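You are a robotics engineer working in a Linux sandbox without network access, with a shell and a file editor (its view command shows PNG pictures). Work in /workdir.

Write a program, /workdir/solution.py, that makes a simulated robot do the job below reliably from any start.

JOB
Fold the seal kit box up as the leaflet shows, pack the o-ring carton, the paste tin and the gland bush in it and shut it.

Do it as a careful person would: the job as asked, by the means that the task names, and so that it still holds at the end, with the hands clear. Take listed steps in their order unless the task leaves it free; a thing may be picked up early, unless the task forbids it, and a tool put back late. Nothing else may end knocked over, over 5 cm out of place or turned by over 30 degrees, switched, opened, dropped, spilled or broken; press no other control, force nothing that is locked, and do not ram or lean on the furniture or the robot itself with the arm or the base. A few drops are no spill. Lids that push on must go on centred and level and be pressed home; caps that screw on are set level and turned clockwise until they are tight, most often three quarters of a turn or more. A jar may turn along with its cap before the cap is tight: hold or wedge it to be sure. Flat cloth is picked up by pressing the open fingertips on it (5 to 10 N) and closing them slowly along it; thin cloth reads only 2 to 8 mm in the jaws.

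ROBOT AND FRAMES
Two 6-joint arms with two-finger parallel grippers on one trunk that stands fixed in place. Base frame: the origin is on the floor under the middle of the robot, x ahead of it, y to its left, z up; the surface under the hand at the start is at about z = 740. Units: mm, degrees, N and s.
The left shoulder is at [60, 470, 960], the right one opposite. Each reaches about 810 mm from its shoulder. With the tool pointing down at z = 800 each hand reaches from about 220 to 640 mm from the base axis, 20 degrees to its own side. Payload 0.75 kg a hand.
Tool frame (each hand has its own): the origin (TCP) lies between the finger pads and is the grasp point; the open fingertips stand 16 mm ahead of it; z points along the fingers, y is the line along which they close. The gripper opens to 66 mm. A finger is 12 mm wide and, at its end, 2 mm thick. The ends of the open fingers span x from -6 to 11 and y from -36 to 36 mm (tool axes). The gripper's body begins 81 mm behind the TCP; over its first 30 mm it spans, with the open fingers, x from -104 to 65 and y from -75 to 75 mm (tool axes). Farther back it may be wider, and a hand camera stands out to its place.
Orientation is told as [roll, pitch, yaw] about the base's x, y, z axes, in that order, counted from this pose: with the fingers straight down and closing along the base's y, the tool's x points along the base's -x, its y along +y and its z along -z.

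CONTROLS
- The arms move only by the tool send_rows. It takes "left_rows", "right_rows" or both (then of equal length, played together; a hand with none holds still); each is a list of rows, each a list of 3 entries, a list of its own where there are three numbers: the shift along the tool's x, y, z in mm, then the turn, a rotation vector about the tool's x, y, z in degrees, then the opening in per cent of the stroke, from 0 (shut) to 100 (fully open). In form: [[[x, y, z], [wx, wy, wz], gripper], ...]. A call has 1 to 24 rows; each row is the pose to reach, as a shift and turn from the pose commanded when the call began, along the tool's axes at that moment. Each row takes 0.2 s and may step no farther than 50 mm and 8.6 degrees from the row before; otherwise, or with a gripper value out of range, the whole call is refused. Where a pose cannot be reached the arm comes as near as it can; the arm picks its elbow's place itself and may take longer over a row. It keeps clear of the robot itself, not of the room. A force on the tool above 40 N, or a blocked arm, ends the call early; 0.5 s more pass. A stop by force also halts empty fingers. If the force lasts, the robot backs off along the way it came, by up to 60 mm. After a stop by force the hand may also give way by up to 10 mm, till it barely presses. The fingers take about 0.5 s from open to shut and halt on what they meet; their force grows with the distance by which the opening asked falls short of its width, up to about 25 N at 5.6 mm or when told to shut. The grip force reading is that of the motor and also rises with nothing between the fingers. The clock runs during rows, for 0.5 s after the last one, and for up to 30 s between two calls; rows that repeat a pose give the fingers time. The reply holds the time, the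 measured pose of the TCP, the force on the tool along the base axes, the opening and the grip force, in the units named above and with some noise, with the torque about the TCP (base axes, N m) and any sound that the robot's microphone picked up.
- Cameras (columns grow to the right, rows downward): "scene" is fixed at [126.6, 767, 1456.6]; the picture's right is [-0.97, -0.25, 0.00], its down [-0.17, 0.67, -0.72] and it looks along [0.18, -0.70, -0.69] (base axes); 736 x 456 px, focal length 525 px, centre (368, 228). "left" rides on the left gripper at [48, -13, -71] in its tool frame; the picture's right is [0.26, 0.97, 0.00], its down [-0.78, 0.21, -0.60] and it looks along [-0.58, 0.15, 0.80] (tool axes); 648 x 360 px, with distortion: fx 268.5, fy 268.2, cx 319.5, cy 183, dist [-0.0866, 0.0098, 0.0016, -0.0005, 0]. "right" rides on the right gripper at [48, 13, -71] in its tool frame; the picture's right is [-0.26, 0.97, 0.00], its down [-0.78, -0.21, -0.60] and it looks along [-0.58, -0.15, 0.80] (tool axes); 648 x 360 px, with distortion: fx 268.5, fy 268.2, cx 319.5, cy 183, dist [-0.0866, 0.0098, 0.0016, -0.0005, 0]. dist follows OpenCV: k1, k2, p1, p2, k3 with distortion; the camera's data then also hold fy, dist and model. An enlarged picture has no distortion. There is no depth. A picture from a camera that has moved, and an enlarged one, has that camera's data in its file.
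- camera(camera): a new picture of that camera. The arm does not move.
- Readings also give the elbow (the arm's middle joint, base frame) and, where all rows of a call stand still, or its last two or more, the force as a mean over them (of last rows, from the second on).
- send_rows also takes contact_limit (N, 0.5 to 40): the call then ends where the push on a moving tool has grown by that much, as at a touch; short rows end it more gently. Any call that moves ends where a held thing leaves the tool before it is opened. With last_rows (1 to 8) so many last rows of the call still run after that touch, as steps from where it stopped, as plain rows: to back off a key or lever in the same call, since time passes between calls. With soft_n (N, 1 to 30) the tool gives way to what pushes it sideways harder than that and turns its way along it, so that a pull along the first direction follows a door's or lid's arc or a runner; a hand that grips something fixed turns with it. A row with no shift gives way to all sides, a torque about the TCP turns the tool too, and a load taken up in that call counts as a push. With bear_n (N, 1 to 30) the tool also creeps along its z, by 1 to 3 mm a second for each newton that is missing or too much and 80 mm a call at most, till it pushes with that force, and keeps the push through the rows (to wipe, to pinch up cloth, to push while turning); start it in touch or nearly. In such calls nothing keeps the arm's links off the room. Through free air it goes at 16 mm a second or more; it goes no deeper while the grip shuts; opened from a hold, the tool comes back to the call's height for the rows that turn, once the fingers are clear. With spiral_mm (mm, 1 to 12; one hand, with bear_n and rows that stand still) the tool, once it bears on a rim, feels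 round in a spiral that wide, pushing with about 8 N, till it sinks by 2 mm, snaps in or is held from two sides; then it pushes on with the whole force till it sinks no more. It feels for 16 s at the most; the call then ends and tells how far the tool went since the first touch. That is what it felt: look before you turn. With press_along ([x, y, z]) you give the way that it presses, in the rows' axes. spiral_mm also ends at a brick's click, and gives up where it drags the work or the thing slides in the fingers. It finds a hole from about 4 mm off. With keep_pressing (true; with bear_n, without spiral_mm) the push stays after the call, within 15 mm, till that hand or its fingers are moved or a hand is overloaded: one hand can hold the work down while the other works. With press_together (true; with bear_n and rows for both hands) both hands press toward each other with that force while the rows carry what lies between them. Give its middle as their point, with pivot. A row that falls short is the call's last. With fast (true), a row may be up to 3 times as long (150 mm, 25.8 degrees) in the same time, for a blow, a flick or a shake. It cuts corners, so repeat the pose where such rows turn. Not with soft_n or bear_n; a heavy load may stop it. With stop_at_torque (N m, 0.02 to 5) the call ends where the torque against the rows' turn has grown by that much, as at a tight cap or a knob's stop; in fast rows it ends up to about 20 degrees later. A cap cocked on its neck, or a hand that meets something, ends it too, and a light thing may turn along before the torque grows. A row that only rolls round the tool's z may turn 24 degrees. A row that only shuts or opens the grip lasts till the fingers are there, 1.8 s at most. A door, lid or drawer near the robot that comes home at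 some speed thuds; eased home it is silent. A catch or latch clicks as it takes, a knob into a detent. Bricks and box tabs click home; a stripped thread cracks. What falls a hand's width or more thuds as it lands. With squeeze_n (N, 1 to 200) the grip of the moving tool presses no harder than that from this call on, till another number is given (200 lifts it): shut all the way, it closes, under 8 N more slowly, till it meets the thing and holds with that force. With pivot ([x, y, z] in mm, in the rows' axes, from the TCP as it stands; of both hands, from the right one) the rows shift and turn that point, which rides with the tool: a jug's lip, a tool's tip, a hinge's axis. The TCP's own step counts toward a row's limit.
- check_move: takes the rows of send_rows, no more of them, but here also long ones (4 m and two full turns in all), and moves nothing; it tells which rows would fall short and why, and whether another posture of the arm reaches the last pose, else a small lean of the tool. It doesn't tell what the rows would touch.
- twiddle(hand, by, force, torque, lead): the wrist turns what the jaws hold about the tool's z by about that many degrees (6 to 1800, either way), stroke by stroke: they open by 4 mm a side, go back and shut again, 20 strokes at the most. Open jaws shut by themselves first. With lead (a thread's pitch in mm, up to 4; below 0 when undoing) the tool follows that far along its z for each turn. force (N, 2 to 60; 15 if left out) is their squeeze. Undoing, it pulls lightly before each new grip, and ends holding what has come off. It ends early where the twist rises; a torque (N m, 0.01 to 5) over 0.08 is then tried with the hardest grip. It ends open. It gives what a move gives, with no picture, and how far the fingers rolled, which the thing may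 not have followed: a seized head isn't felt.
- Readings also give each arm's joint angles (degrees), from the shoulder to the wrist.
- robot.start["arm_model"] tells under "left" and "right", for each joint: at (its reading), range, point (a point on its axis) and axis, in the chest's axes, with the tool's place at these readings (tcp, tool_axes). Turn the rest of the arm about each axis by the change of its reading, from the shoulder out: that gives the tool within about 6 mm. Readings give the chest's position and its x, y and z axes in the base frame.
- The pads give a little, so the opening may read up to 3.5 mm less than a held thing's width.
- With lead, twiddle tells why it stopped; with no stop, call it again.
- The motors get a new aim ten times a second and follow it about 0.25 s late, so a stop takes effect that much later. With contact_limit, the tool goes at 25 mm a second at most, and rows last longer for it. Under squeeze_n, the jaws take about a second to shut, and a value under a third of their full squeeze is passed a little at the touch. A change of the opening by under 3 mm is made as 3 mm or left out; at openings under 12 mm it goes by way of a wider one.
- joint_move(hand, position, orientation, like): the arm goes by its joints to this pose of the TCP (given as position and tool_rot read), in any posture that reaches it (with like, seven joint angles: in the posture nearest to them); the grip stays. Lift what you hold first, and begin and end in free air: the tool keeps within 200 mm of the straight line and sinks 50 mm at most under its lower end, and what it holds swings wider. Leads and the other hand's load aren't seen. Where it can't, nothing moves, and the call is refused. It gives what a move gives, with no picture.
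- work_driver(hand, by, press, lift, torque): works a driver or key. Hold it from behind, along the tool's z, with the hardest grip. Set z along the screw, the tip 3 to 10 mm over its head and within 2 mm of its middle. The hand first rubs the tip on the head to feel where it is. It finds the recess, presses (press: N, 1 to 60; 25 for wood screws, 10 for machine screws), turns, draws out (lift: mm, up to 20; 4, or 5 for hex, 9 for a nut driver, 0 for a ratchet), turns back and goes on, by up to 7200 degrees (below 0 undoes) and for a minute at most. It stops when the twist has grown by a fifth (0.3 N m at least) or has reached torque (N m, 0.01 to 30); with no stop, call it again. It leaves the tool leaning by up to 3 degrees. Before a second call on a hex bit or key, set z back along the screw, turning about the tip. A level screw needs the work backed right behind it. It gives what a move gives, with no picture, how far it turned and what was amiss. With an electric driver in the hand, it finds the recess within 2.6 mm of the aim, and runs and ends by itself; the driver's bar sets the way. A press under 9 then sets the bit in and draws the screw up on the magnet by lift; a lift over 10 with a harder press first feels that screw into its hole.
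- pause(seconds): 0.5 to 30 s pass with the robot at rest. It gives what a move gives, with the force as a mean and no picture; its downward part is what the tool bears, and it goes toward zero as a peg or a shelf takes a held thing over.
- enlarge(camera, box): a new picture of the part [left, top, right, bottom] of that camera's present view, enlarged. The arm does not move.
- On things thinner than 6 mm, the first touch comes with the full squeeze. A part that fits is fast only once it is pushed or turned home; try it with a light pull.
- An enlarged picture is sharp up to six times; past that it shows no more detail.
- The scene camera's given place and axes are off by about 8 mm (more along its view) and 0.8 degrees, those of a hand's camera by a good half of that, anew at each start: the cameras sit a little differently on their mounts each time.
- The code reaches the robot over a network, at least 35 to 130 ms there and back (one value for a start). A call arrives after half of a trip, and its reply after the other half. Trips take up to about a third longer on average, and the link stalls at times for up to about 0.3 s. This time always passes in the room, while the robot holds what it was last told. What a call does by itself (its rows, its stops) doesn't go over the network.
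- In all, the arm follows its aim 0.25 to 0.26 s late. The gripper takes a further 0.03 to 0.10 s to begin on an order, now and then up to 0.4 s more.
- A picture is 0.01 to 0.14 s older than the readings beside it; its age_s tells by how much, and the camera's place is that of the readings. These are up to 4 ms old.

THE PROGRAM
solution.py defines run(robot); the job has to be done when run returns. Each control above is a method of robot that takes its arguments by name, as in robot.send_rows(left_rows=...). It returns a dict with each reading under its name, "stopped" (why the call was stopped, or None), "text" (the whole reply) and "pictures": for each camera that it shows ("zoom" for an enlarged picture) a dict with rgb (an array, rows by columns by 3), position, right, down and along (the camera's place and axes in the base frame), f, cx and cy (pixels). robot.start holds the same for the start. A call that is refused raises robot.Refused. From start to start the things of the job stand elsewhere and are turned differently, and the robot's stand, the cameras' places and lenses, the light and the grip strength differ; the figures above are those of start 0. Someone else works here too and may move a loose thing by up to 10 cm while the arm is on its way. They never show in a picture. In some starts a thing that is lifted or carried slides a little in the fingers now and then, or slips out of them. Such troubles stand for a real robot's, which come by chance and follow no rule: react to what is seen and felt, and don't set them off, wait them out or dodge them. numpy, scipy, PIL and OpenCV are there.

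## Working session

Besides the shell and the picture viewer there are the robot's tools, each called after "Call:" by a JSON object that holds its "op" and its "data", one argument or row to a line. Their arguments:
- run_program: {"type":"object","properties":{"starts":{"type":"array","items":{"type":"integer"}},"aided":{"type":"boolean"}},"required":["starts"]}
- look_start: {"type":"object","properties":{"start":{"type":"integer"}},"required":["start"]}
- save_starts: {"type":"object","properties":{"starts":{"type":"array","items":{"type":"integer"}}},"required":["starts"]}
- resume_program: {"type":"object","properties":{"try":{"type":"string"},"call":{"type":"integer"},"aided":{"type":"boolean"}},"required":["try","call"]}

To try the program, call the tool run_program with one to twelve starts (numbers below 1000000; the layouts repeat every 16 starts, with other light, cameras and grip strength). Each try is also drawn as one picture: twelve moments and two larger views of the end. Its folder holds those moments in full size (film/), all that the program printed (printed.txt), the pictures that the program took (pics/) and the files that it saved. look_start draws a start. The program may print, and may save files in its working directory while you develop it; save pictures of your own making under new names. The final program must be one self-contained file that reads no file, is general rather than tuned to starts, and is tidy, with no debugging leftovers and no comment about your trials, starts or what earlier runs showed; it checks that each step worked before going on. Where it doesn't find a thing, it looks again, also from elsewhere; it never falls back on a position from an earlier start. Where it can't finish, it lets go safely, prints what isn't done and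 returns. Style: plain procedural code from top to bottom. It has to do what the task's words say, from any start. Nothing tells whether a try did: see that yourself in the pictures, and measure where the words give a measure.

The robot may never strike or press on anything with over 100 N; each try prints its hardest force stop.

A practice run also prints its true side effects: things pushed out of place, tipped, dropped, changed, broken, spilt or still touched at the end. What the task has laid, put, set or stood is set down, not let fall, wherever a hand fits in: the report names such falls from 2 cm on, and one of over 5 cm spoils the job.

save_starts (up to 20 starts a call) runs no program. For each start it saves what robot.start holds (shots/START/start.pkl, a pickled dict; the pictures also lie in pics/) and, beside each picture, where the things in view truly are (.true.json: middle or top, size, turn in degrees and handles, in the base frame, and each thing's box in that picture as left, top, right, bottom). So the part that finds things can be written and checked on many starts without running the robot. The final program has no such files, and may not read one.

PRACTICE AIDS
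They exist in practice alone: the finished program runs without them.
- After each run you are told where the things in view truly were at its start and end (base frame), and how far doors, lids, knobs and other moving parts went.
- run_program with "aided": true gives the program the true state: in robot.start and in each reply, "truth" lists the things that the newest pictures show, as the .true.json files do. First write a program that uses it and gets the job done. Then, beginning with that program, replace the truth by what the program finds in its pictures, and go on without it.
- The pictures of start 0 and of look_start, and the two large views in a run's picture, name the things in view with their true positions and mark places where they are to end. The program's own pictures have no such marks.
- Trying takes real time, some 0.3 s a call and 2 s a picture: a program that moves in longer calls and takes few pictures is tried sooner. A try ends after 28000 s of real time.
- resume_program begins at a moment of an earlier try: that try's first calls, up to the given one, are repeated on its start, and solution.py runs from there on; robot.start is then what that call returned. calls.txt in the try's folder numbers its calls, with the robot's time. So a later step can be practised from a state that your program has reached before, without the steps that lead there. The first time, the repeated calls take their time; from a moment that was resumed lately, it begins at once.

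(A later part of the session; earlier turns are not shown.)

```bash
cd /workdir; sed -E 's/(nearB|farB|nearF|farF|inner|top)=[-0-9.]+ ?//g' runs/074_start120/notes.txt | cut -c1-200; cat dev/j_pack.py
```

```text
start tip [-0.8 -1.1  5.4] w 47.7 near=55.3 far=88.4 box [380.0, 199.0, 741.0] 10.0 t0
[]
open tip [-3.4  0.5  5.2] w 56.6 back=0.6 nearW=0.9 near=23.5 far=88.3 box [382.0, 199.0, 745.0] 10.0 t2
t40 tip [-4.   0.8  5.7] w 61.1 nearW=0.9 near=23.5 far=88.3 box [383.0, 199.0, 741.0] 10.0 t0
t35 tip [-3.9  0.6  5.6] w 61.4 nearW=0.9 near=23.5 far=88.3 box [383.0, 199.0, 741.0] 10.0 t0
t30 tip [-3.9  0.5  5.4] w 61.4 nearW=0.9 near=23.5 far=88.3 box [383.0, 199.0, 741.0] 10.0 t0
t25 tip [-3.5  0.6  5.4] w 61.4 nearW=0.9 near=23.5 far=88.3 box [383.0, 199.0, 741.0] 10.0 t0
t20 tip [-3.3  0.2  5.2] w 61.4 nearW=0.9 near=23.5 far=88.3 box [383.0, 199.0, 741.0] 10.0 t0
lifted tip [-1.5  1.1 22.2] w 61.4 nearW=0.9 near=23.5 far=88.3 box [383.0, 199.0, 742.0] 10.0 t0


# ---------------------------------------------------------------- packing

SQUEEZE = {"o-ring carton": 7, "paste tin": 12, "gland bush": 12}
TRAY_SPOTS = sorted(product(range(-48, 49, 12), range(-40, 45, 12)), key=lambda s: -s[0] - 1.5 * s[1])
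HANDY_SPOTS = sorted(product(range(260, 480, 30), range(-260, -140, 25)), key=lambda s: np.hypot(s[0] - 330, s[1] + 200))
SLACK = 9           # how much wider than a thing the fingers open in the tray


def item_grasp(T, R):
    """Tool pose with the fingertips on both sides of a thing, just over what it stands on."""
    return pose(T[:3, 3] + UP * (10 + 5 * abs(R[2, 0])) - R @ [4.5, 0, 10], R)


def carry_poses(A, B):
    """From a grasp up, over the tray's walls and down to another."""
    high = [raised(T, TABLE + 85 - T[2, 3]) for T in (A, B)]
    return [A, *(blend(*high, s) for s in np.linspace(0, 1, 7)), B]


def ways_to_pick(name):
    """For each hand, tilt and roll with which a thing can be set down: the grasps, at that tilt or a little more, that take it."""
    start, things, ways = S["items"][name], [(s, 4) for s in item_shapes(name)], {}
    for h, tilt, roll in product(HANDS[::-1], (0, 12, 24, 36), (0, 180)):
        bearings = homeward(h, start[:3, 3]) + np.array(sorted(range(-90, 91, 10), key=abs))
        grasps = [item_grasp(start, lean(b, tilt, roll)) for b in (yaw_of(start) + np.array([0, 180]) if name == "o-ring carton" else bearings)]
        ways[h, tilt, roll] = [T for T in grasps if postures(h, [T, T @ pose([0, 0, -40])], 66, things, 0)][::3]
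    return {(h, tilt, roll): grasps + ways.get((h, tilt + 12, roll), []) for (h, tilt, roll), grasps in ways.items()}


def way_to(name, picks, point):
    """The hand, its poses and the thing's pose at the end, for taking a thing to a point in the tray or on the bench."""
    width, others, to_box = ITEMS[name][1] + SLACK, item_shapes(name), inv(S["box"])
    things, tips, inside = [(s, 3) for s in box_shape(standing=True) + others], join(*fingers(width))[2], in_tray(pose(point))
    for turn, h in product((0, 15, -15, 30, -30, 45, -45, 60, -60), HANDS[::-1]):
        bearing = yaw_of(S["box"]) + 15 * round((homeward(h, point) - yaw_of(S["box"])) / 15) + turn
        end = pose(point, rz(bearing))
        body = moved(end, ITEM_SHAPES[name])
        if inside and (np.abs(tf(to_box, body[2])[:, :2] - [0, 2]) > [72, 62]).any() or any(gap(body, s) < 6 for s in others):
            continue
        if not inside and any(gap(body, s) < 30 for s in others + box_shape() + [s for s, _ in S["fixtures"]]):
            continue
        for (hand, tilt, roll), grasps in picks.items():
            if hand == h and grasps:
                T = item_grasp(end, lean(bearing, tilt, roll))
                low = np.array([p for p in tf(to_box @ T, tips) if p[2] < 56])
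                if (not inside or (np.abs(low[:, :2]) < [80, 71]).all()) and postures(h, [T], width, things):
                    for A in grasps:
                        if postures(h, [A], 66, things, 0) and postures(h, carry_poses(A, T), width, things, 0):
                            return h, carry_poses(A, T), end
    return None


def plan_packing(names):
    """A way of packing the first of some things, as far into the tray as can be, that leaves room for the others."""
    name, start = names[0], S["items"][names[0]]
    if start.tobytes() not in S["picks"]:
        S["picks"][start.tobytes()] = ways_to_pick(name)
    ways = (way_to(name, S["picks"][start.tobytes()], tf(S["box"], [*spot, CARD])) for spot in TRAY_SPOTS)
    for way in islice(filter(None, ways), 6):
        S["items"][name] = way[2]
        rest = len(names) == 1 or plan_packing(names[1:])
        S["items"][name] = start
        if rest:
            return way
    return None


def find_item(name):
    """Look for a thing where it was last seen, then all over the bench; tell whether it was found."""
    last, views = S["items"].get(name, pose([420, -130, TABLE])), []
    spots = [last[:2, 3], last[:2, 3], (300, -140), (450, -150), (590, -150), (450, 20), S["box"][:2, 3], (300, 20)]
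    for i, spot in enumerate(spots):
        views += survey("left" if i == 1 or spot[1] > 0 and i else "right", spot, 280 if i < 2 else 340)
        barred = [S["fixtures"][1][0]] + item_shapes(name)
        area = np.r_[last[:2, 3] - 25, last[:2, 3] + 25] if i == 0 else (190, -380, 740, 330)
        T, score = seek(name, views, area, barred=barred) if views else (None, 0)
        note("item", name, i, T if T is None else T[:2, 3], score)
        if score > (0.45 if i < 3 and not in_tray(last) else 0.3):
            S["items"][name] = raised(T, CARD * in_tray(T))
            return True
    return False


def is_packed(name):
    """Whether a thing lies on the tray's floor, clear of where the wings and the tuck flap go."""
    body = moved(inv(S["box"]) @ S["items"][name], ITEM_SHAPES[name])
    return (np.abs(body[2][:, :2] - [0, 4]) < [75, 69]).all()


def carry(h, name, poses):
    """Take a held thing from the first pose through the others; tell whether it got there."""
    for leg in (poses[1:2], poses[2:-1], [raised(poses[-1], 24)], poses[-1:]):
        if leg[0] is poses[-1]:
            settle(h)
        if not play({h: through(h, leg, step=6 if len(leg) == 1 else 14)}, resume=0) or not is_held(h, name):
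            return False
    return True


def is_held(h, name):
    return abs(S[h]["width"] - ITEMS[name][1] + 1) < 5


def move_item(name, h, poses, end):
    """Take a thing and set it down elsewhere; if it meets something on the way, it is put back."""
    start = S["items"][name]
    park(OTHER[h])
    go(h, ik(h, poses[0] @ pose([0, 0, -60])), 100)
    T, score = seek(name, [take_picture(h)], np.r_[start[:2, 3] - 20, start[:2, 3] + 20], start[2, 3])
    note("over", name, T[:2, 3] - start[:2, 3], score)
    if score < 0.3 or apart(T, start)[0] > 5:
        return
    play({h: through(h, [poses[0] @ pose([0, 0, -28])], step=8)})
    settle(h)
    play({h: through(h, poses[:1], step=6)})
    play({h: [(S[h]["aim"], 0, NONE)] * 8}, resume=0, squeeze_n=SQUEEZE[name])
    note("grasp", name, S[h]["width"])
    if is_held(h, name) and carry(h, name, poses):
        S["items"][name] = end
    elif is_held(h, name):
        nearest = min(range(2, len(poses) - 1), key=lambda i: apart(poses[i], here(h))[0])
        carry(h, name, [here(h), *poses[nearest::-1]])
    note("carried", S[h]["width"], S["items"][name] is end)
    let_go(h, min(66, max(ITEMS[name][1], S[h]["width"]) + SLACK - 1), 70)
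    look("floor")


def put_aside():
    """Move the loose thing that is most in the box's way to where it is easy to take; tell whether there was one."""
    unhandy = [k for k, T in S["items"].items() if not in_tray(T) and (T[1, 3] > -130 or T[0, 3] > 500)]
    for name in sorted(unhandy, key=lambda k: -S["items"][k][1, 3]):
        picks = find_item(name) and ways_to_pick(name)
        way = picks and next(filter(None, (way_to(name, picks, np.r_[spot, TABLE]) for spot in HANDY_SPOTS)), None)
        if way:
            note("aside", name, way[2][:2, 3])
            move_item(name, *way)
            return True
    return False


def pack(name):
    for _ in range(6):
        if not find_item(name):
            raise Failed(f"the {name} was not found")
        if is_packed(name):
            return
        names = [name] + [k for k in ITEMS if k != name and k in S["items"] and not is_packed(k)]
        move_item(name, *with_room(lambda: plan_packing(names), (350, 55, 8), 15))
    raise Failed(f"the {name} could not be packed")
```

```bash
cd /workdir && ls dev && wc -l dev/[a-y]_*.py && cat dev/f_fold.py
```

```text
a_base.py
b_room.py
c_box.py
d_see.py
d_track.py
e1.py
e2.py
e3.py
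e_hold.py
f_fold.py
fake.py
g_ears.py
h_front.py
i_lid.py
j_pack.py
k_job.py
kin.py
lib0.py
mk.py
plot.py
vis.py
x1.py
x10.py
x11.py
x12.py
x13.py
x14.py
x15.py
x16.py
x17.py
x18.py
x19.py
x2.py
x20.py
x21.py
x22.py
x23.py
x24.py
x25.py
x26.py
x27.py
x28.py
x29.py
x3.py
x30.py
x31.py
x32.py
x33.py
x34.py
x35.py
x36.py
x37.py
x38.py
x39.py
x4.py
x40.py
x41.py
x42.py
x43.py
x44.py
x5.py
x6.py
x7.py
x8.py
x9.py
z_dev.py
  300 dev/a_base.py
  131 dev/b_room.py
  107 dev/c_box.py
  357 dev/d_see.py
  224 dev/d_track.py
   57 dev/e_hold.py
  301 dev/f_fold.py
   57 dev/g_ears.py
  214 dev/h_front.py
  146 dev/i_lid.py
  151 dev/j_pack.py
  120 dev/k_job.py
 2165 total


# ---------------------------------------------------------------- folding a flap with one hand

# For each flap: its width, and places along its crease where the fingers can take it.
FLAPS = {"far": (51, (10, 35, -15, 60, -40, -62)), "near": (51, (10, 35, -15, 60, -40, -62)),
         "far wing": (43, (222, 202, 246)), "near wing": (43, (222, 202, 246)),
         "flap": (42.8, (0, 25, -25, 48, -48)), "inner": (51.2, (0, -18, 18, -73, 73))}
KEEPS = 0.6         # share of its deepest fold that a crease keeps after it has been held there
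SKIN = 2.3          # height over a surface at which a fingertip's model point lies when the finger touches


def crease_frame(key, spot):
    """On the table under a crease; x points along the flat flap, z up."""
    parent, point, axis, _ = PANELS[key]
    base = panel_poses(S["box"], S["angles"])["lid"] if parent == "lid" else S["box"]
    return base @ pose([*(point + np.abs(axis) * spot), 0], rz(np.degrees(np.arctan2(axis[0], -axis[1]))))


def jaw(K, point, tilt, hold, finger, width, depth=0.0):
    """Pose astride a crease, tilted inward, with the outer (1) or inner (-1) pad at a point, depth over its tip."""
    side, cant = hold
    R = ry(-tilt) @ rx(cant) @ lean(0, 0, 90 * side)
    low = 4.5 + 4.5 * np.clip(cant / 12, -1, 1) * -side
    return K @ pose(point - R @ [low, finger * side * width / 2, 16 - depth], R)


def pad_push(T, force, hold, finger, width):
    """The push of one fingertip, as a force and a torque between the two."""
    return np.r_[force, np.cross(T[:3, :3] @ [0, finger * hold[0] * width / 2, 0], force) / 1000]


def choose_hold(key, poses, width, suits=lambda h, K, qs: True):
    """The first hand, place and way of holding with which all the poses are in reach and clear."""
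    yielding = (key, *FRONT_EARS) if key == "inner" else (key,)
    things = neighbours(yielding)
    for cant in (0, 14, -14, 26, -26):
        for h in HANDS:
            for spot in FLAPS[key][1]:
                K = crease_frame(key, spot)
                for hold in ((1, cant), (-1, cant)):
                    qs = postures(h, poses(K, hold), width, things)
                    if qs and suits(h, K, qs):
                        return h, K, hold, qs
    return None


def on_bench(h, K, qs):
    """Whether the card can be pressed down at a place."""
    return K[0, 3] > 235 + S["spare"] and K[1, 3] < S["left end"] - 10 - S["spare"]


def plan_stroke(key):
    width = FLAPS[key][0] + 10.5

    def poses(K, hold):
        return [jaw(K, [-3.5, 0, z], t, (hold[0], hold[1] * max(t, 0) / 45), -1, width)
                for z, t in ((32, -3), (5, -3), (5, 9), (5, 21), (5, 33), (5, 45), (36, 45))]

    def can_press(h, K, qs):
        sent = fk(h, qs[1] + strain(h, qs[1], -18 * UP) - S[h]["offset"])
        return on_bench(h, K, qs) and distance(tf(sent, PALM[2]), PLATFORM) > 6 + S["spare"]
    return choose_hold(key, poses, width, can_press)


def edge_stroke(key, slant):
    """Lift a flat flap: one fingertip holds the card down at the crease, the other takes the edge up by friction.

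    Tells whether the edge stayed on the finger to the end, and the hand's slant for a next try."""
    h, K, hold, qs = with_room(lambda: plan_stroke(key))
    span = FLAPS[key][0] + 3.5
    wide, loose = span + 7, span - 16

    def row(tilt, width, opening, force, z=CARD + SKIN):
        inside = np.interp(tilt, [10, 25], [3.5, 0.5])
        T = jaw(K, [-inside, 0, z], tilt, (hold[0], hold[1] * max(tilt, 0) / 45), -1, width)
        return ik(h, T), opening / 0.66, pad_push(T, np.array([0, 0, -force]), hold, -1, width)

    park(OTHER[h])
    go(h, qs[0], wide / 0.66)
    play({h: [row(slant, wide, wide, 0, z) for z in (22, 13, 13)]})
    settle(h)
    play({h: [row(slant, wide, wide, f, z) for f, z in ((0, 9), (2, 5.3), (8, 5.3), (18, 5.3))]})
    play({h: [row(slant, w, loose, 18) for w in np.linspace(wide, span, 5)] + [row(slant, span, loose, 18)] * 2}, squeeze_n=12)
    slid = span - S[h]["width"]
    skated = tf(inv(K) @ here(h), [4.5, hold[0] * S[h]["width"] / 2, 16])[0] < span - 12
    note("caught", S[h]["width"], "of", span, "slant", slant, "skated", skated, tr(), (inv(K) @ here(h))[:3, 3] - (inv(K) @ aimed(h))[:3, 3])
    if slid > 12:
        play({h: [row(slant, span, loose, f, z) for f, z in ((9, 5.3), (2, 5.3), (0, 9), (0, 20), (0, 32))]})
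        return False, slant + (-0.8 if skated else 1.0)
    play({h: [row(t, np.interp(t, [10, 25], [span, span - 6]), loose, np.interp(t, [15, 35], [18, 10]))
              for t in np.linspace(slant, 45, 15)[1:]]}, squeeze_n=12)
    lifted, held = S[h]["width"] > loose + 3, max(S[h]["width"], span - 9)
    note(key, h, hold, "stroke: width", S[h]["width"], lifted, tr())
    play({h: [row(45, held + w, held + 9, 6) for w in (0, 2, 6, 9)] + [row(45, held + 9, held + 9, 0, z) for z in (9, 20, 36)]})
    return lifted, slant + 0.5 * (slid > 6)


def pinch_pose(K, key, hold, angle, tilt, depth, width):
    """Pose with the outer pad on the edge of a flap that stands at an angle."""
    return jaw(K, ry(-angle) @ [FLAPS[key][0], 0, -1.5] + [0, 0, 1.5], tilt, hold, 1, width, depth)


def plan_pinch(key, turn_to=None, suits=on_bench):
    """How to get the fingers round a flap's edge, and, if asked, to turn it over from there."""
    angle = S["angles"][key]
    tilt = max(-9.0, angle - 90) if angle > 30 or turn_to else -9.0
    depth = min(14.0, (FLAPS[key][0] * sin(angle) - 3.5) / cos(tilt) - 1)
    slack = 3 + depth * np.tan(np.radians(90 - angle + tilt))

    def poses(K, hold):
        T = pinch_pose(K, key, hold, angle, tilt, depth, slack)
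        turned = [pinch_pose(K, key, hold, a, a - 90, depth, 3) for a in np.linspace(85, turn_to or 85, 5)]
        return [T @ pose([0, 0, -30]), T] + (turned if turn_to else [])
    found = choose_hold(key, poses, slack + 16, suits)
    return found and (*found, tilt, depth, slack)


def pinch(key, plan):
    """Take a flap by its faces; as the fingers shut, it comes upright between them."""
    h, K, hold, qs, tilt, depth, slack = plan
    angle, T = S["angles"][key], fk(h, qs[1])
    park(OTHER[h])
    go(h, qs[0], (slack + 16) / 0.66)
    play({h: through(h, [T @ pose([0, 0, -depth - 6])], step=8)})
    settle(h)
    play({h: through(h, [T], step=6)})
    rows = [(qs[1], max(0, slack - 4) / 0.66, NONE)] * 2
    for a in np.arange(angle + 7, 90 + tilt + 7, 7):
        a = min(a, 90 + tilt)
        width = 3 + depth * np.tan(np.radians(90 - a + tilt))
        T = pose([0, 0, 1.5]) @ pinch_pose(K, key, hold, a, tilt, depth, width)
        rows.append((ik(h, T), max(0, width - 10) / 0.66, NONE))
    play({h: rows + [(rows[-1][0], 0, NONE)] * 3}, squeeze_n=200)
    note(key, "pinch: width", S[h]["width"], "depth", round(depth), tr())
    return h, K, hold, 90 + tilt, depth


def let_go(h, opening=30.0, back=35.0):
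    T = aimed(h)
    play({h: [(S[h]["aim"], opening / 0.66, NONE)] * 4 + through(h, [T @ pose([0, 0, -back])], opening / 0.66)})


def overfold(key, peak):
    """Turn a flap over in the fingers, press it on down till its crease sets, and ease it back."""
    start_crease(key)
    turned = min(133, peak - 5)
    h, K, hold, angle, depth = pinch(key, with_room(lambda: plan_pinch(key, turned)))
    thin = min(S[h]["width"], 2.2)

    def turn(a, b):
        poses = [pose([0, 0, 1]) @ pinch_pose(K, key, hold, c, c - 90, depth, 3) for c in np.linspace(a, b, 10)[1:]]
        return [(ik(h, T), 0, NONE) for T in poses]

    def press(a, force):
        tilt = turned - 90 - 0.3 * (a - turned)
        point = ry(-a) @ [FLAPS[key][0] - depth, 0, -1.5] + [0, 0, 1.5]
        return ik(h, jaw(K, point, tilt, hold, 1, 3 + depth * sin(a - 90 - tilt))), 0, -UP * force

    def short_at(force):
        play({h: [press(peak, force)] * 2}, squeeze_n=10)
        along = (inv(K) @ here(h))[:3, 2]
        short = peak - 90 - np.degrees(np.arctan2(along[0], -along[2]) + np.arctan2(S[h]["width"] - thin + 0.5, depth))
        note("pressed", round(force, 1), S[h]["width"], round(peak - short, 1), S[h]["force"], tr())
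        return short

    if 0.8 < S[h]["width"] < 9:
        play({h: turn(angle, turned) + [press(turned + 2, 4), press(turned + 3, 7)]})
        enough = next((f for f in (10, 13, 16, 19, 22, 25) if short_at(f) < 1.5), 25)
        force = min(18, 0.85 * enough)
        for seconds in (1, 2.5, 2.5, 2.5, 2.5, 2.5):
            take_readings(S["robot"].pause(seconds=seconds))
            force = np.clip(force + np.clip(short_at(force) / 2, -3, 1), 2, min(18, enough))
        for row in (press((turned + peak) / 2, force / 2), press(turned + 3, 1), turn(turned + 1, turned)[-1]):
            play({h: [row] * 2})
        play({h: turn(turned, 93)}, squeeze_n=200)
        S["angles"].update({k: -13.0 for k in family(key)}, **{key: KEEPS * peak})
    let_go(h)


def start_crease(key):
    """Stroke a flat flap up till a finger can get under it."""
    slant = -2.8
    for _ in range(9):
        angle = sum(S["angles"][k] for k in (STRIP if key == "inner" else (key,)))
        if angle > 16.5:
            return
        lifted, slant = edge_stroke(key, slant)
        if not lifted and angle < 6 and key != "inner":
            slant = edge_stroke(key, slant)[1]
        look(key)
    raise Failed(f"the {key} panel does not come up")


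def fold(key, bend, peak, least):
    """Bend a panel far past its place, if need be more than once, till it stays there by itself."""
    for attempt in range(5):
        short = least - 1.5 * max(0, attempt - 1) - S["angles"][key]
        if short <= 0:
            return
        if attempt < 4:
            peak = min(160, peak + 5 * (short < 8))
            bend(key, peak)
            look(key)
    raise Failed(f"the {key} panel does not stay up")


# ---------------------------------------------------------------- moving the box to where the hands can work

def slides(target, count):
    """The moves, step by step, that take the box to a new place on the bench."""
    start = footing()
    return [blend(start, target, (i + 1) / count) @ inv(start) for i in range(count)]


def way_is_clear(target):
    """Whether the box can slide to a place without touching anything."""
    things = [(s, 14) for s in item_shapes(loose=True)] + S["fixtures"]
    whole = box_shape()[0]
    standing = whole[2][whole[2][:, 2] > TABLE + 12]

    def clear(M):
        return np.array([gap(moved(M, whole), s) - m for s, m in things] + [tf(M, whole[2])[:, 0].min() - 110, tf(M, standing)[:, 0].min(initial=999) - 185])
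    moves, least = slides(target, 10), np.minimum(clear(np.eye(4)) - 1.5, 0)
    return (clear(moves[-1]) >= 0).all() and all((clear(M) >= least).all() for M in moves[:-1])


def plan_drag(target):
    """A wall by which a hand can take the box to a new place; if none stands yet, a spot to press on."""
    def goes_along(h, q, width):
        T, moves = fk(h, q), slides(target, 4)
        return postures(h, [M @ T for M in moves] + [moves[-1] @ T @ pose([0, 0, -35])], width, [(s, 4) for s in item_shapes(loose=True)])

    walls = [k for k in (("far wing", "near wing") if floor_tilt() > 5 else ()) + ("far", "near") if 72 < S["angles"][k] < 105]
    for key in walls:
        plan = plan_pinch(key, None, lambda h, K, qs: goes_along(h, qs[1], 30))
        if plan:
            return key, plan
    for h in () if walls else HANDS:
        qs = plan_holder(h, [(0, 60), (-40, 60), (0, 20)], [])
        if qs and goes_along(h, qs[1], 40):
            return "floor", (h, qs)
    return None


def drag(target, key, plan):
    note("drag to", target[:2, 3], round(yaw_of(target)), "by", key, plan[0])
    h, (far, turn) = plan[0], apart(footing(), target)
    moves = slides(target, int(max(far / 10, turn / 3)) + 1)
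    if key == "floor":
        park(OTHER[h])
        hold_down(*plan, 8)
        play({h: through(h, [M @ aimed(h) for M in moves], push=-8 * UP)})
        shift_box(moves[-1] @ S["box"])
        lift_off(h)
    else:
        _, K, hold, angle, depth = pinch(key, plan)
        if 0.8 < S[h]["width"] < 9:
            angle = angle if is_rolled(S["angles"]) else 92
            T = raised(pinch_pose(K, key, hold, angle, angle - 90, depth, 3), 2.5)
            play({h: through(h, [T] + [M @ T for M in moves])})
            shift_box(moves[-1] @ S["box"])
        let_go(h)
    look(key)


def find_place(plan, wish, most):
    """The place nearest to the wished one to which the box can be dragged and at which a step can be planned."""
    start, now, tries = S["box"], footing(), 0
    grid = np.stack(np.meshgrid(np.arange(-150, 151, 15), np.arange(-220, 221, 20), np.arange(-42, 43, 6)), -1).reshape(-1, 3)
    places = grid[np.linalg.norm(grid * [1, 1, 3], axis=1).argsort()] + wish
    for x, y, yaw in places[(np.abs(places - [370, 110, 5]) < [100, 170, 40]).all(1)]:
        target = pose([x, y, TABLE], rz(yaw))
        if tries < most and way_is_clear(target):
            tries, S["spare"] = tries + 1, 4
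            shift_box(target @ inv(now) @ start)
            found = plan()
            shift_box(start)
            S["spare"] = 0
            found = found and plan_drag(target)
            if found:
                return target, *found
    return None


def with_room(plan, near=None, tries=250):
    """The plan for a step; first the box is moved, if there is no such plan where it lies or a better place is wished."""
    wish = S.pop("wish", None)
    for _ in range(8):
        found, now = plan(), footing()
        if found and wish is None:
            return found
        place = find_place(plan, wish or near or [*now[:2, 3], yaw_of(now)], tries)
        if found and (not place or (np.array(apart(now, place[0])) < [25, 6]).all()):
            return found
        if place:
            drag(*place)
        elif not put_aside():
            break
        wish = None
    raise Failed("there is no place on the bench where the hands can do the next step")
```

```bash
cd /workdir && cat dev/x44.py && cat dev/j_pack.py
```

```text
def run(robot):
    restore(robot, 600); take_readings(robot.start); key = "near"
    h, K, hold, qs = plan_stroke(key); span = FLAPS[key][0] + 3.5
    def row(tilt, width, opening, force, z=CARD + SKIN, inside=0.5):
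        T = jaw(K, [-inside, 0, z], tilt, (hold[0], hold[1] * max(tilt, 0) / 45), -1, width)
        return ik(h, T), opening / 0.66, pad_push(T, np.array([0, 0, -force]), hold, -1, width)
    S[h]["past"] = strain(h, S[h]["aim"], row(45, span - 6, 38, 10)[2])
    held = S[h]["width"]; loose = span - 16; w = held + 9
    def say(tag):
        note(tag, "tip", tf(inv(K) @ here(h), [4.5, -hold[0] * S[h]["width"] / 2, 16]), "w", S[h]["width"], tr())
    def free(tilt):
        play({h: [row(tilt, w, w, 0, z) for z in (9, 20)]}); say("lifted")
        if S["robot"].fresh["seal kit box"]["centre"][2] < 744: return True
        play({h: [row(tilt, w, w, f, z) for f, z in ((0, 12), (0, 6), (4, 5.3))]})
    say("start")
    note(list(robot.start["pictures"]))
    play({h: [row(45, held + d, w, 6) for d in (0, 2, 6, 9)]}); say("open")
    w = span + 7
    for t in (40, 35, 30, 25, 20):
        play({h: [row(t, w, w, 6, inside=2.5)]}); say(f"t{t}")
    if free(20): return
    play({h: [row(t, w, w, 6) for t in (15, 10, 5, 2)]}); say("upright")
    if free(2): return
    play({h: [row(t, w, w, 6) for t in (10, 20, 30, 40, 45, 50, 55)]}); say("over")
    if free(55): return


# ---------------------------------------------------------------- packing

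SQUEEZE = {"o-ring carton": 7, "paste tin": 12, "gland bush": 12}
TRAY_SPOTS = sorted(product(range(-48, 49, 12), range(-40, 45, 12)), key=lambda s: -s[0] - 1.5 * s[1])
HANDY_SPOTS = sorted(product(range(260, 480, 30), range(-260, -140, 25)), key=lambda s: np.hypot(s[0] - 330, s[1] + 200))
SLACK = 9           # how much wider than a thing the fingers open in the tray


def item_grasp(T, R):
    """Tool pose with the fingertips on both sides of a thing, just over what it stands on."""
    return pose(T[:3, 3] + UP * (10 + 5 * abs(R[2, 0])) - R @ [4.5, 0, 10], R)


def carry_poses(A, B):
    """From a grasp up, over the tray's walls and down to another."""
    high = [raised(T, TABLE + 85 - T[2, 3]) for T in (A, B)]
    return [A, *(blend(*high, s) for s in np.linspace(0, 1, 7)), B]


def ways_to_pick(name):
    """For each hand, tilt and roll with which a thing can be set down: the grasps, at that tilt or a little more, that take it."""
    start, things, ways = S["items"][name], [(s, 4) for s in item_shapes(name)], {}
    for h, tilt, roll in product(HANDS[::-1], (0, 12, 24, 36), (0, 180)):
        bearings = homeward(h, start[:3, 3]) + np.array(sorted(range(-90, 91, 10), key=abs))
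        grasps = [item_grasp(start, lean(b, tilt, roll)) for b in (yaw_of(start) + np.array([0, 180]) if name == "o-ring carton" else bearings)]
        ways[h, tilt, roll] = [T for T in grasps if postures(h, [T, T @ pose([0, 0, -40])], 66, things, 0)][::3]
    return {(h, tilt, roll): grasps + ways.get((h, tilt + 12, roll), []) for (h, tilt, roll), grasps in ways.items()}


def way_to(name, picks, point):
    """The hand, its poses and the thing's pose at the end, for taking a thing to a point in the tray or on the bench."""
    width, others, to_box = ITEMS[name][1] + SLACK, item_shapes(name), inv(S["box"])
    things, tips, inside = [(s, 3) for s in box_shape(standing=True) + others], join(*fingers(width))[2], in_tray(pose(point))
    for turn, h in product((0, 15, -15, 30, -30, 45, -45, 60, -60), HANDS[::-1]):
        bearing = yaw_of(S["box"]) + 15 * round((homeward(h, point) - yaw_of(S["box"])) / 15) + turn
        end = pose(point, rz(bearing))
        body = moved(end, ITEM_SHAPES[name])
        if inside and (np.abs(tf(to_box, body[2])[:, :2] - [0, 2]) > [72, 62]).any() or any(gap(body, s) < 6 for s in others):
            continue
        if not inside and any(gap(body, s) < 30 for s in others + box_shape() + [s for s, _ in S["fixtures"]]):
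            continue
        for (hand, tilt, roll), grasps in picks.items():
            if hand == h and grasps:
                T = item_grasp(end, lean(bearing, tilt, roll))
                low = np.array([p for p in tf(to_box @ T, tips) if p[2] < 56])
                if (not inside or (np.abs(low[:, :2]) < [80, 71]).all()) and postures(h, [T], width, things):
                    for A in grasps:
                        if postures(h, [A], 66, things, 0) and postures(h, carry_poses(A, T), width, things, 0):
                            return h, carry_poses(A, T), end
    return None


def plan_packing(names):
    """A way of packing the first of some things, as far into the tray as can be, that leaves room for the others."""
    name, start = names[0], S["items"][names[0]]
    if start.tobytes() not in S["picks"]:
        S["picks"][start.tobytes()] = ways_to_pick(name)
    ways = (way_to(name, S["picks"][start.tobytes()], tf(S["box"], [*spot, CARD])) for spot in TRAY_SPOTS)
    for way in islice(filter(None, ways), 6):
        S["items"][name] = way[2]
        rest = len(names) == 1 or plan_packing(names[1:])
        S["items"][name] = start
        if rest:
            return way
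    return None


def find_item(name):
    """Look for a thing where it was last seen, then all over the bench; tell whether it was found."""
    last, views = S["items"].get(name, pose([420, -130, TABLE])), []
    spots = [last[:2, 3], last[:2, 3], (300, -140), (450, -150), (590, -150), (450, 20), S["box"][:2, 3], (300, 20)]
    for i, spot in enumerate(spots):
        views += survey("left" if i == 1 or spot[1] > 0 and i else "right", spot, 280 if i < 2 else 340)
        barred = [S["fixtures"][1][0]] + item_shapes(name)
        area = np.r_[last[:2, 3] - 25, last[:2, 3] + 25] if i == 0 else (190, -380, 740, 330)
        T, score = seek(name, views, area, barred=barred) if views else (None, 0)
        note("item", name, i, T if T is None else T[:2, 3], score)
        if score > (0.45 if i < 3 and not in_tray(last) else 0.3):
            S["items"][name] = raised(T, CARD * in_tray(T))
            return True
    return False


def is_packed(name):
    """Whether a thing lies on the tray's floor, clear of where the wings and the tuck flap go."""
    body = moved(inv(S["box"]) @ S["items"][name], ITEM_SHAPES[name])
    return (np.abs(body[2][:, :2] - [0, 4]) < [75, 69]).all()


def carry(h, name, poses):
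    """Take a held thing from the first pose through the others; tell whether it got there."""
    for leg in (poses[1:2], poses[2:-1], [raised(poses[-1], 24)], poses[-1:]):
        if leg[0] is poses[-1]:
            settle(h)
        if not play({h: through(h, leg, step=6 if len(leg) == 1 else 14)}, resume=0) or not is_held(h, name):
            return False
    return True


def is_held(h, name):
    return abs(S[h]["width"] - ITEMS[name][1] + 1) < 5


def move_item(name, h, poses, end):
    """Take a thing and set it down elsewhere; if it meets something on the way, it is put back."""
    start = S["items"][name]
    park(OTHER[h])
    go(h, ik(h, poses[0] @ pose([0, 0, -60])), 100)
    T, score = seek(name, [take_picture(h)], np.r_[start[:2, 3] - 20, start[:2, 3] + 20], start[2, 3])
    note("over", name, T[:2, 3] - start[:2, 3], score)
    if score < 0.3 or apart(T, start)[0] > 5:
        return
    play({h: through(h, [poses[0] @ pose([0, 0, -28])], step=8)})
    settle(h)
    play({h: through(h, poses[:1], step=6)})
    play({h: [(S[h]["aim"], 0, NONE)] * 8}, resume=0, squeeze_n=SQUEEZE[name])
    note("grasp", name, S[h]["width"])
    if is_held(h, name) and carry(h, name, poses):
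        S["items"][name] = end
    elif is_held(h, name):
        nearest = min(range(2, len(poses) - 1), key=lambda i: apart(poses[i], here(h))[0])
        carry(h, name, [here(h), *poses[nearest::-1]])
    note("carried", S[h]["width"], S["items"][name] is end)
    let_go(h, min(66, max(ITEMS[name][1], S[h]["width"]) + SLACK - 1), 70)
    look("floor")


def put_aside():
    """Move the loose thing that is most in the box's way to where it is easy to take; tell whether there was one."""
    unhandy = [k for k, T in S["items"].items() if not in_tray(T) and (T[1, 3] > -130 or T[0, 3] > 500)]
    for name in sorted(unhandy, key=lambda k: -S["items"][k][1, 3]):
        picks = find_item(name) and ways_to_pick(name)
        way = picks and next(filter(None, (way_to(name, picks, np.r_[spot, TABLE]) for spot in HANDY_SPOTS)), None)
        if way:
            note("aside", name, way[2][:2, 3])
            move_item(name, *way)
            return True
    return False


def pack(name):
    for _ in range(6):
        if not find_item(name):
            raise Failed(f"the {name} was not found")
        if is_packed(name):
            return
        names = [name] + [k for k in ITEMS if k != name and k in S["items"] and not is_packed(k)]
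        move_item(name, *with_room(lambda: plan_packing(names), (350, 55, 8), 15))
    raise Failed(f"the {name} could not be packed")
```

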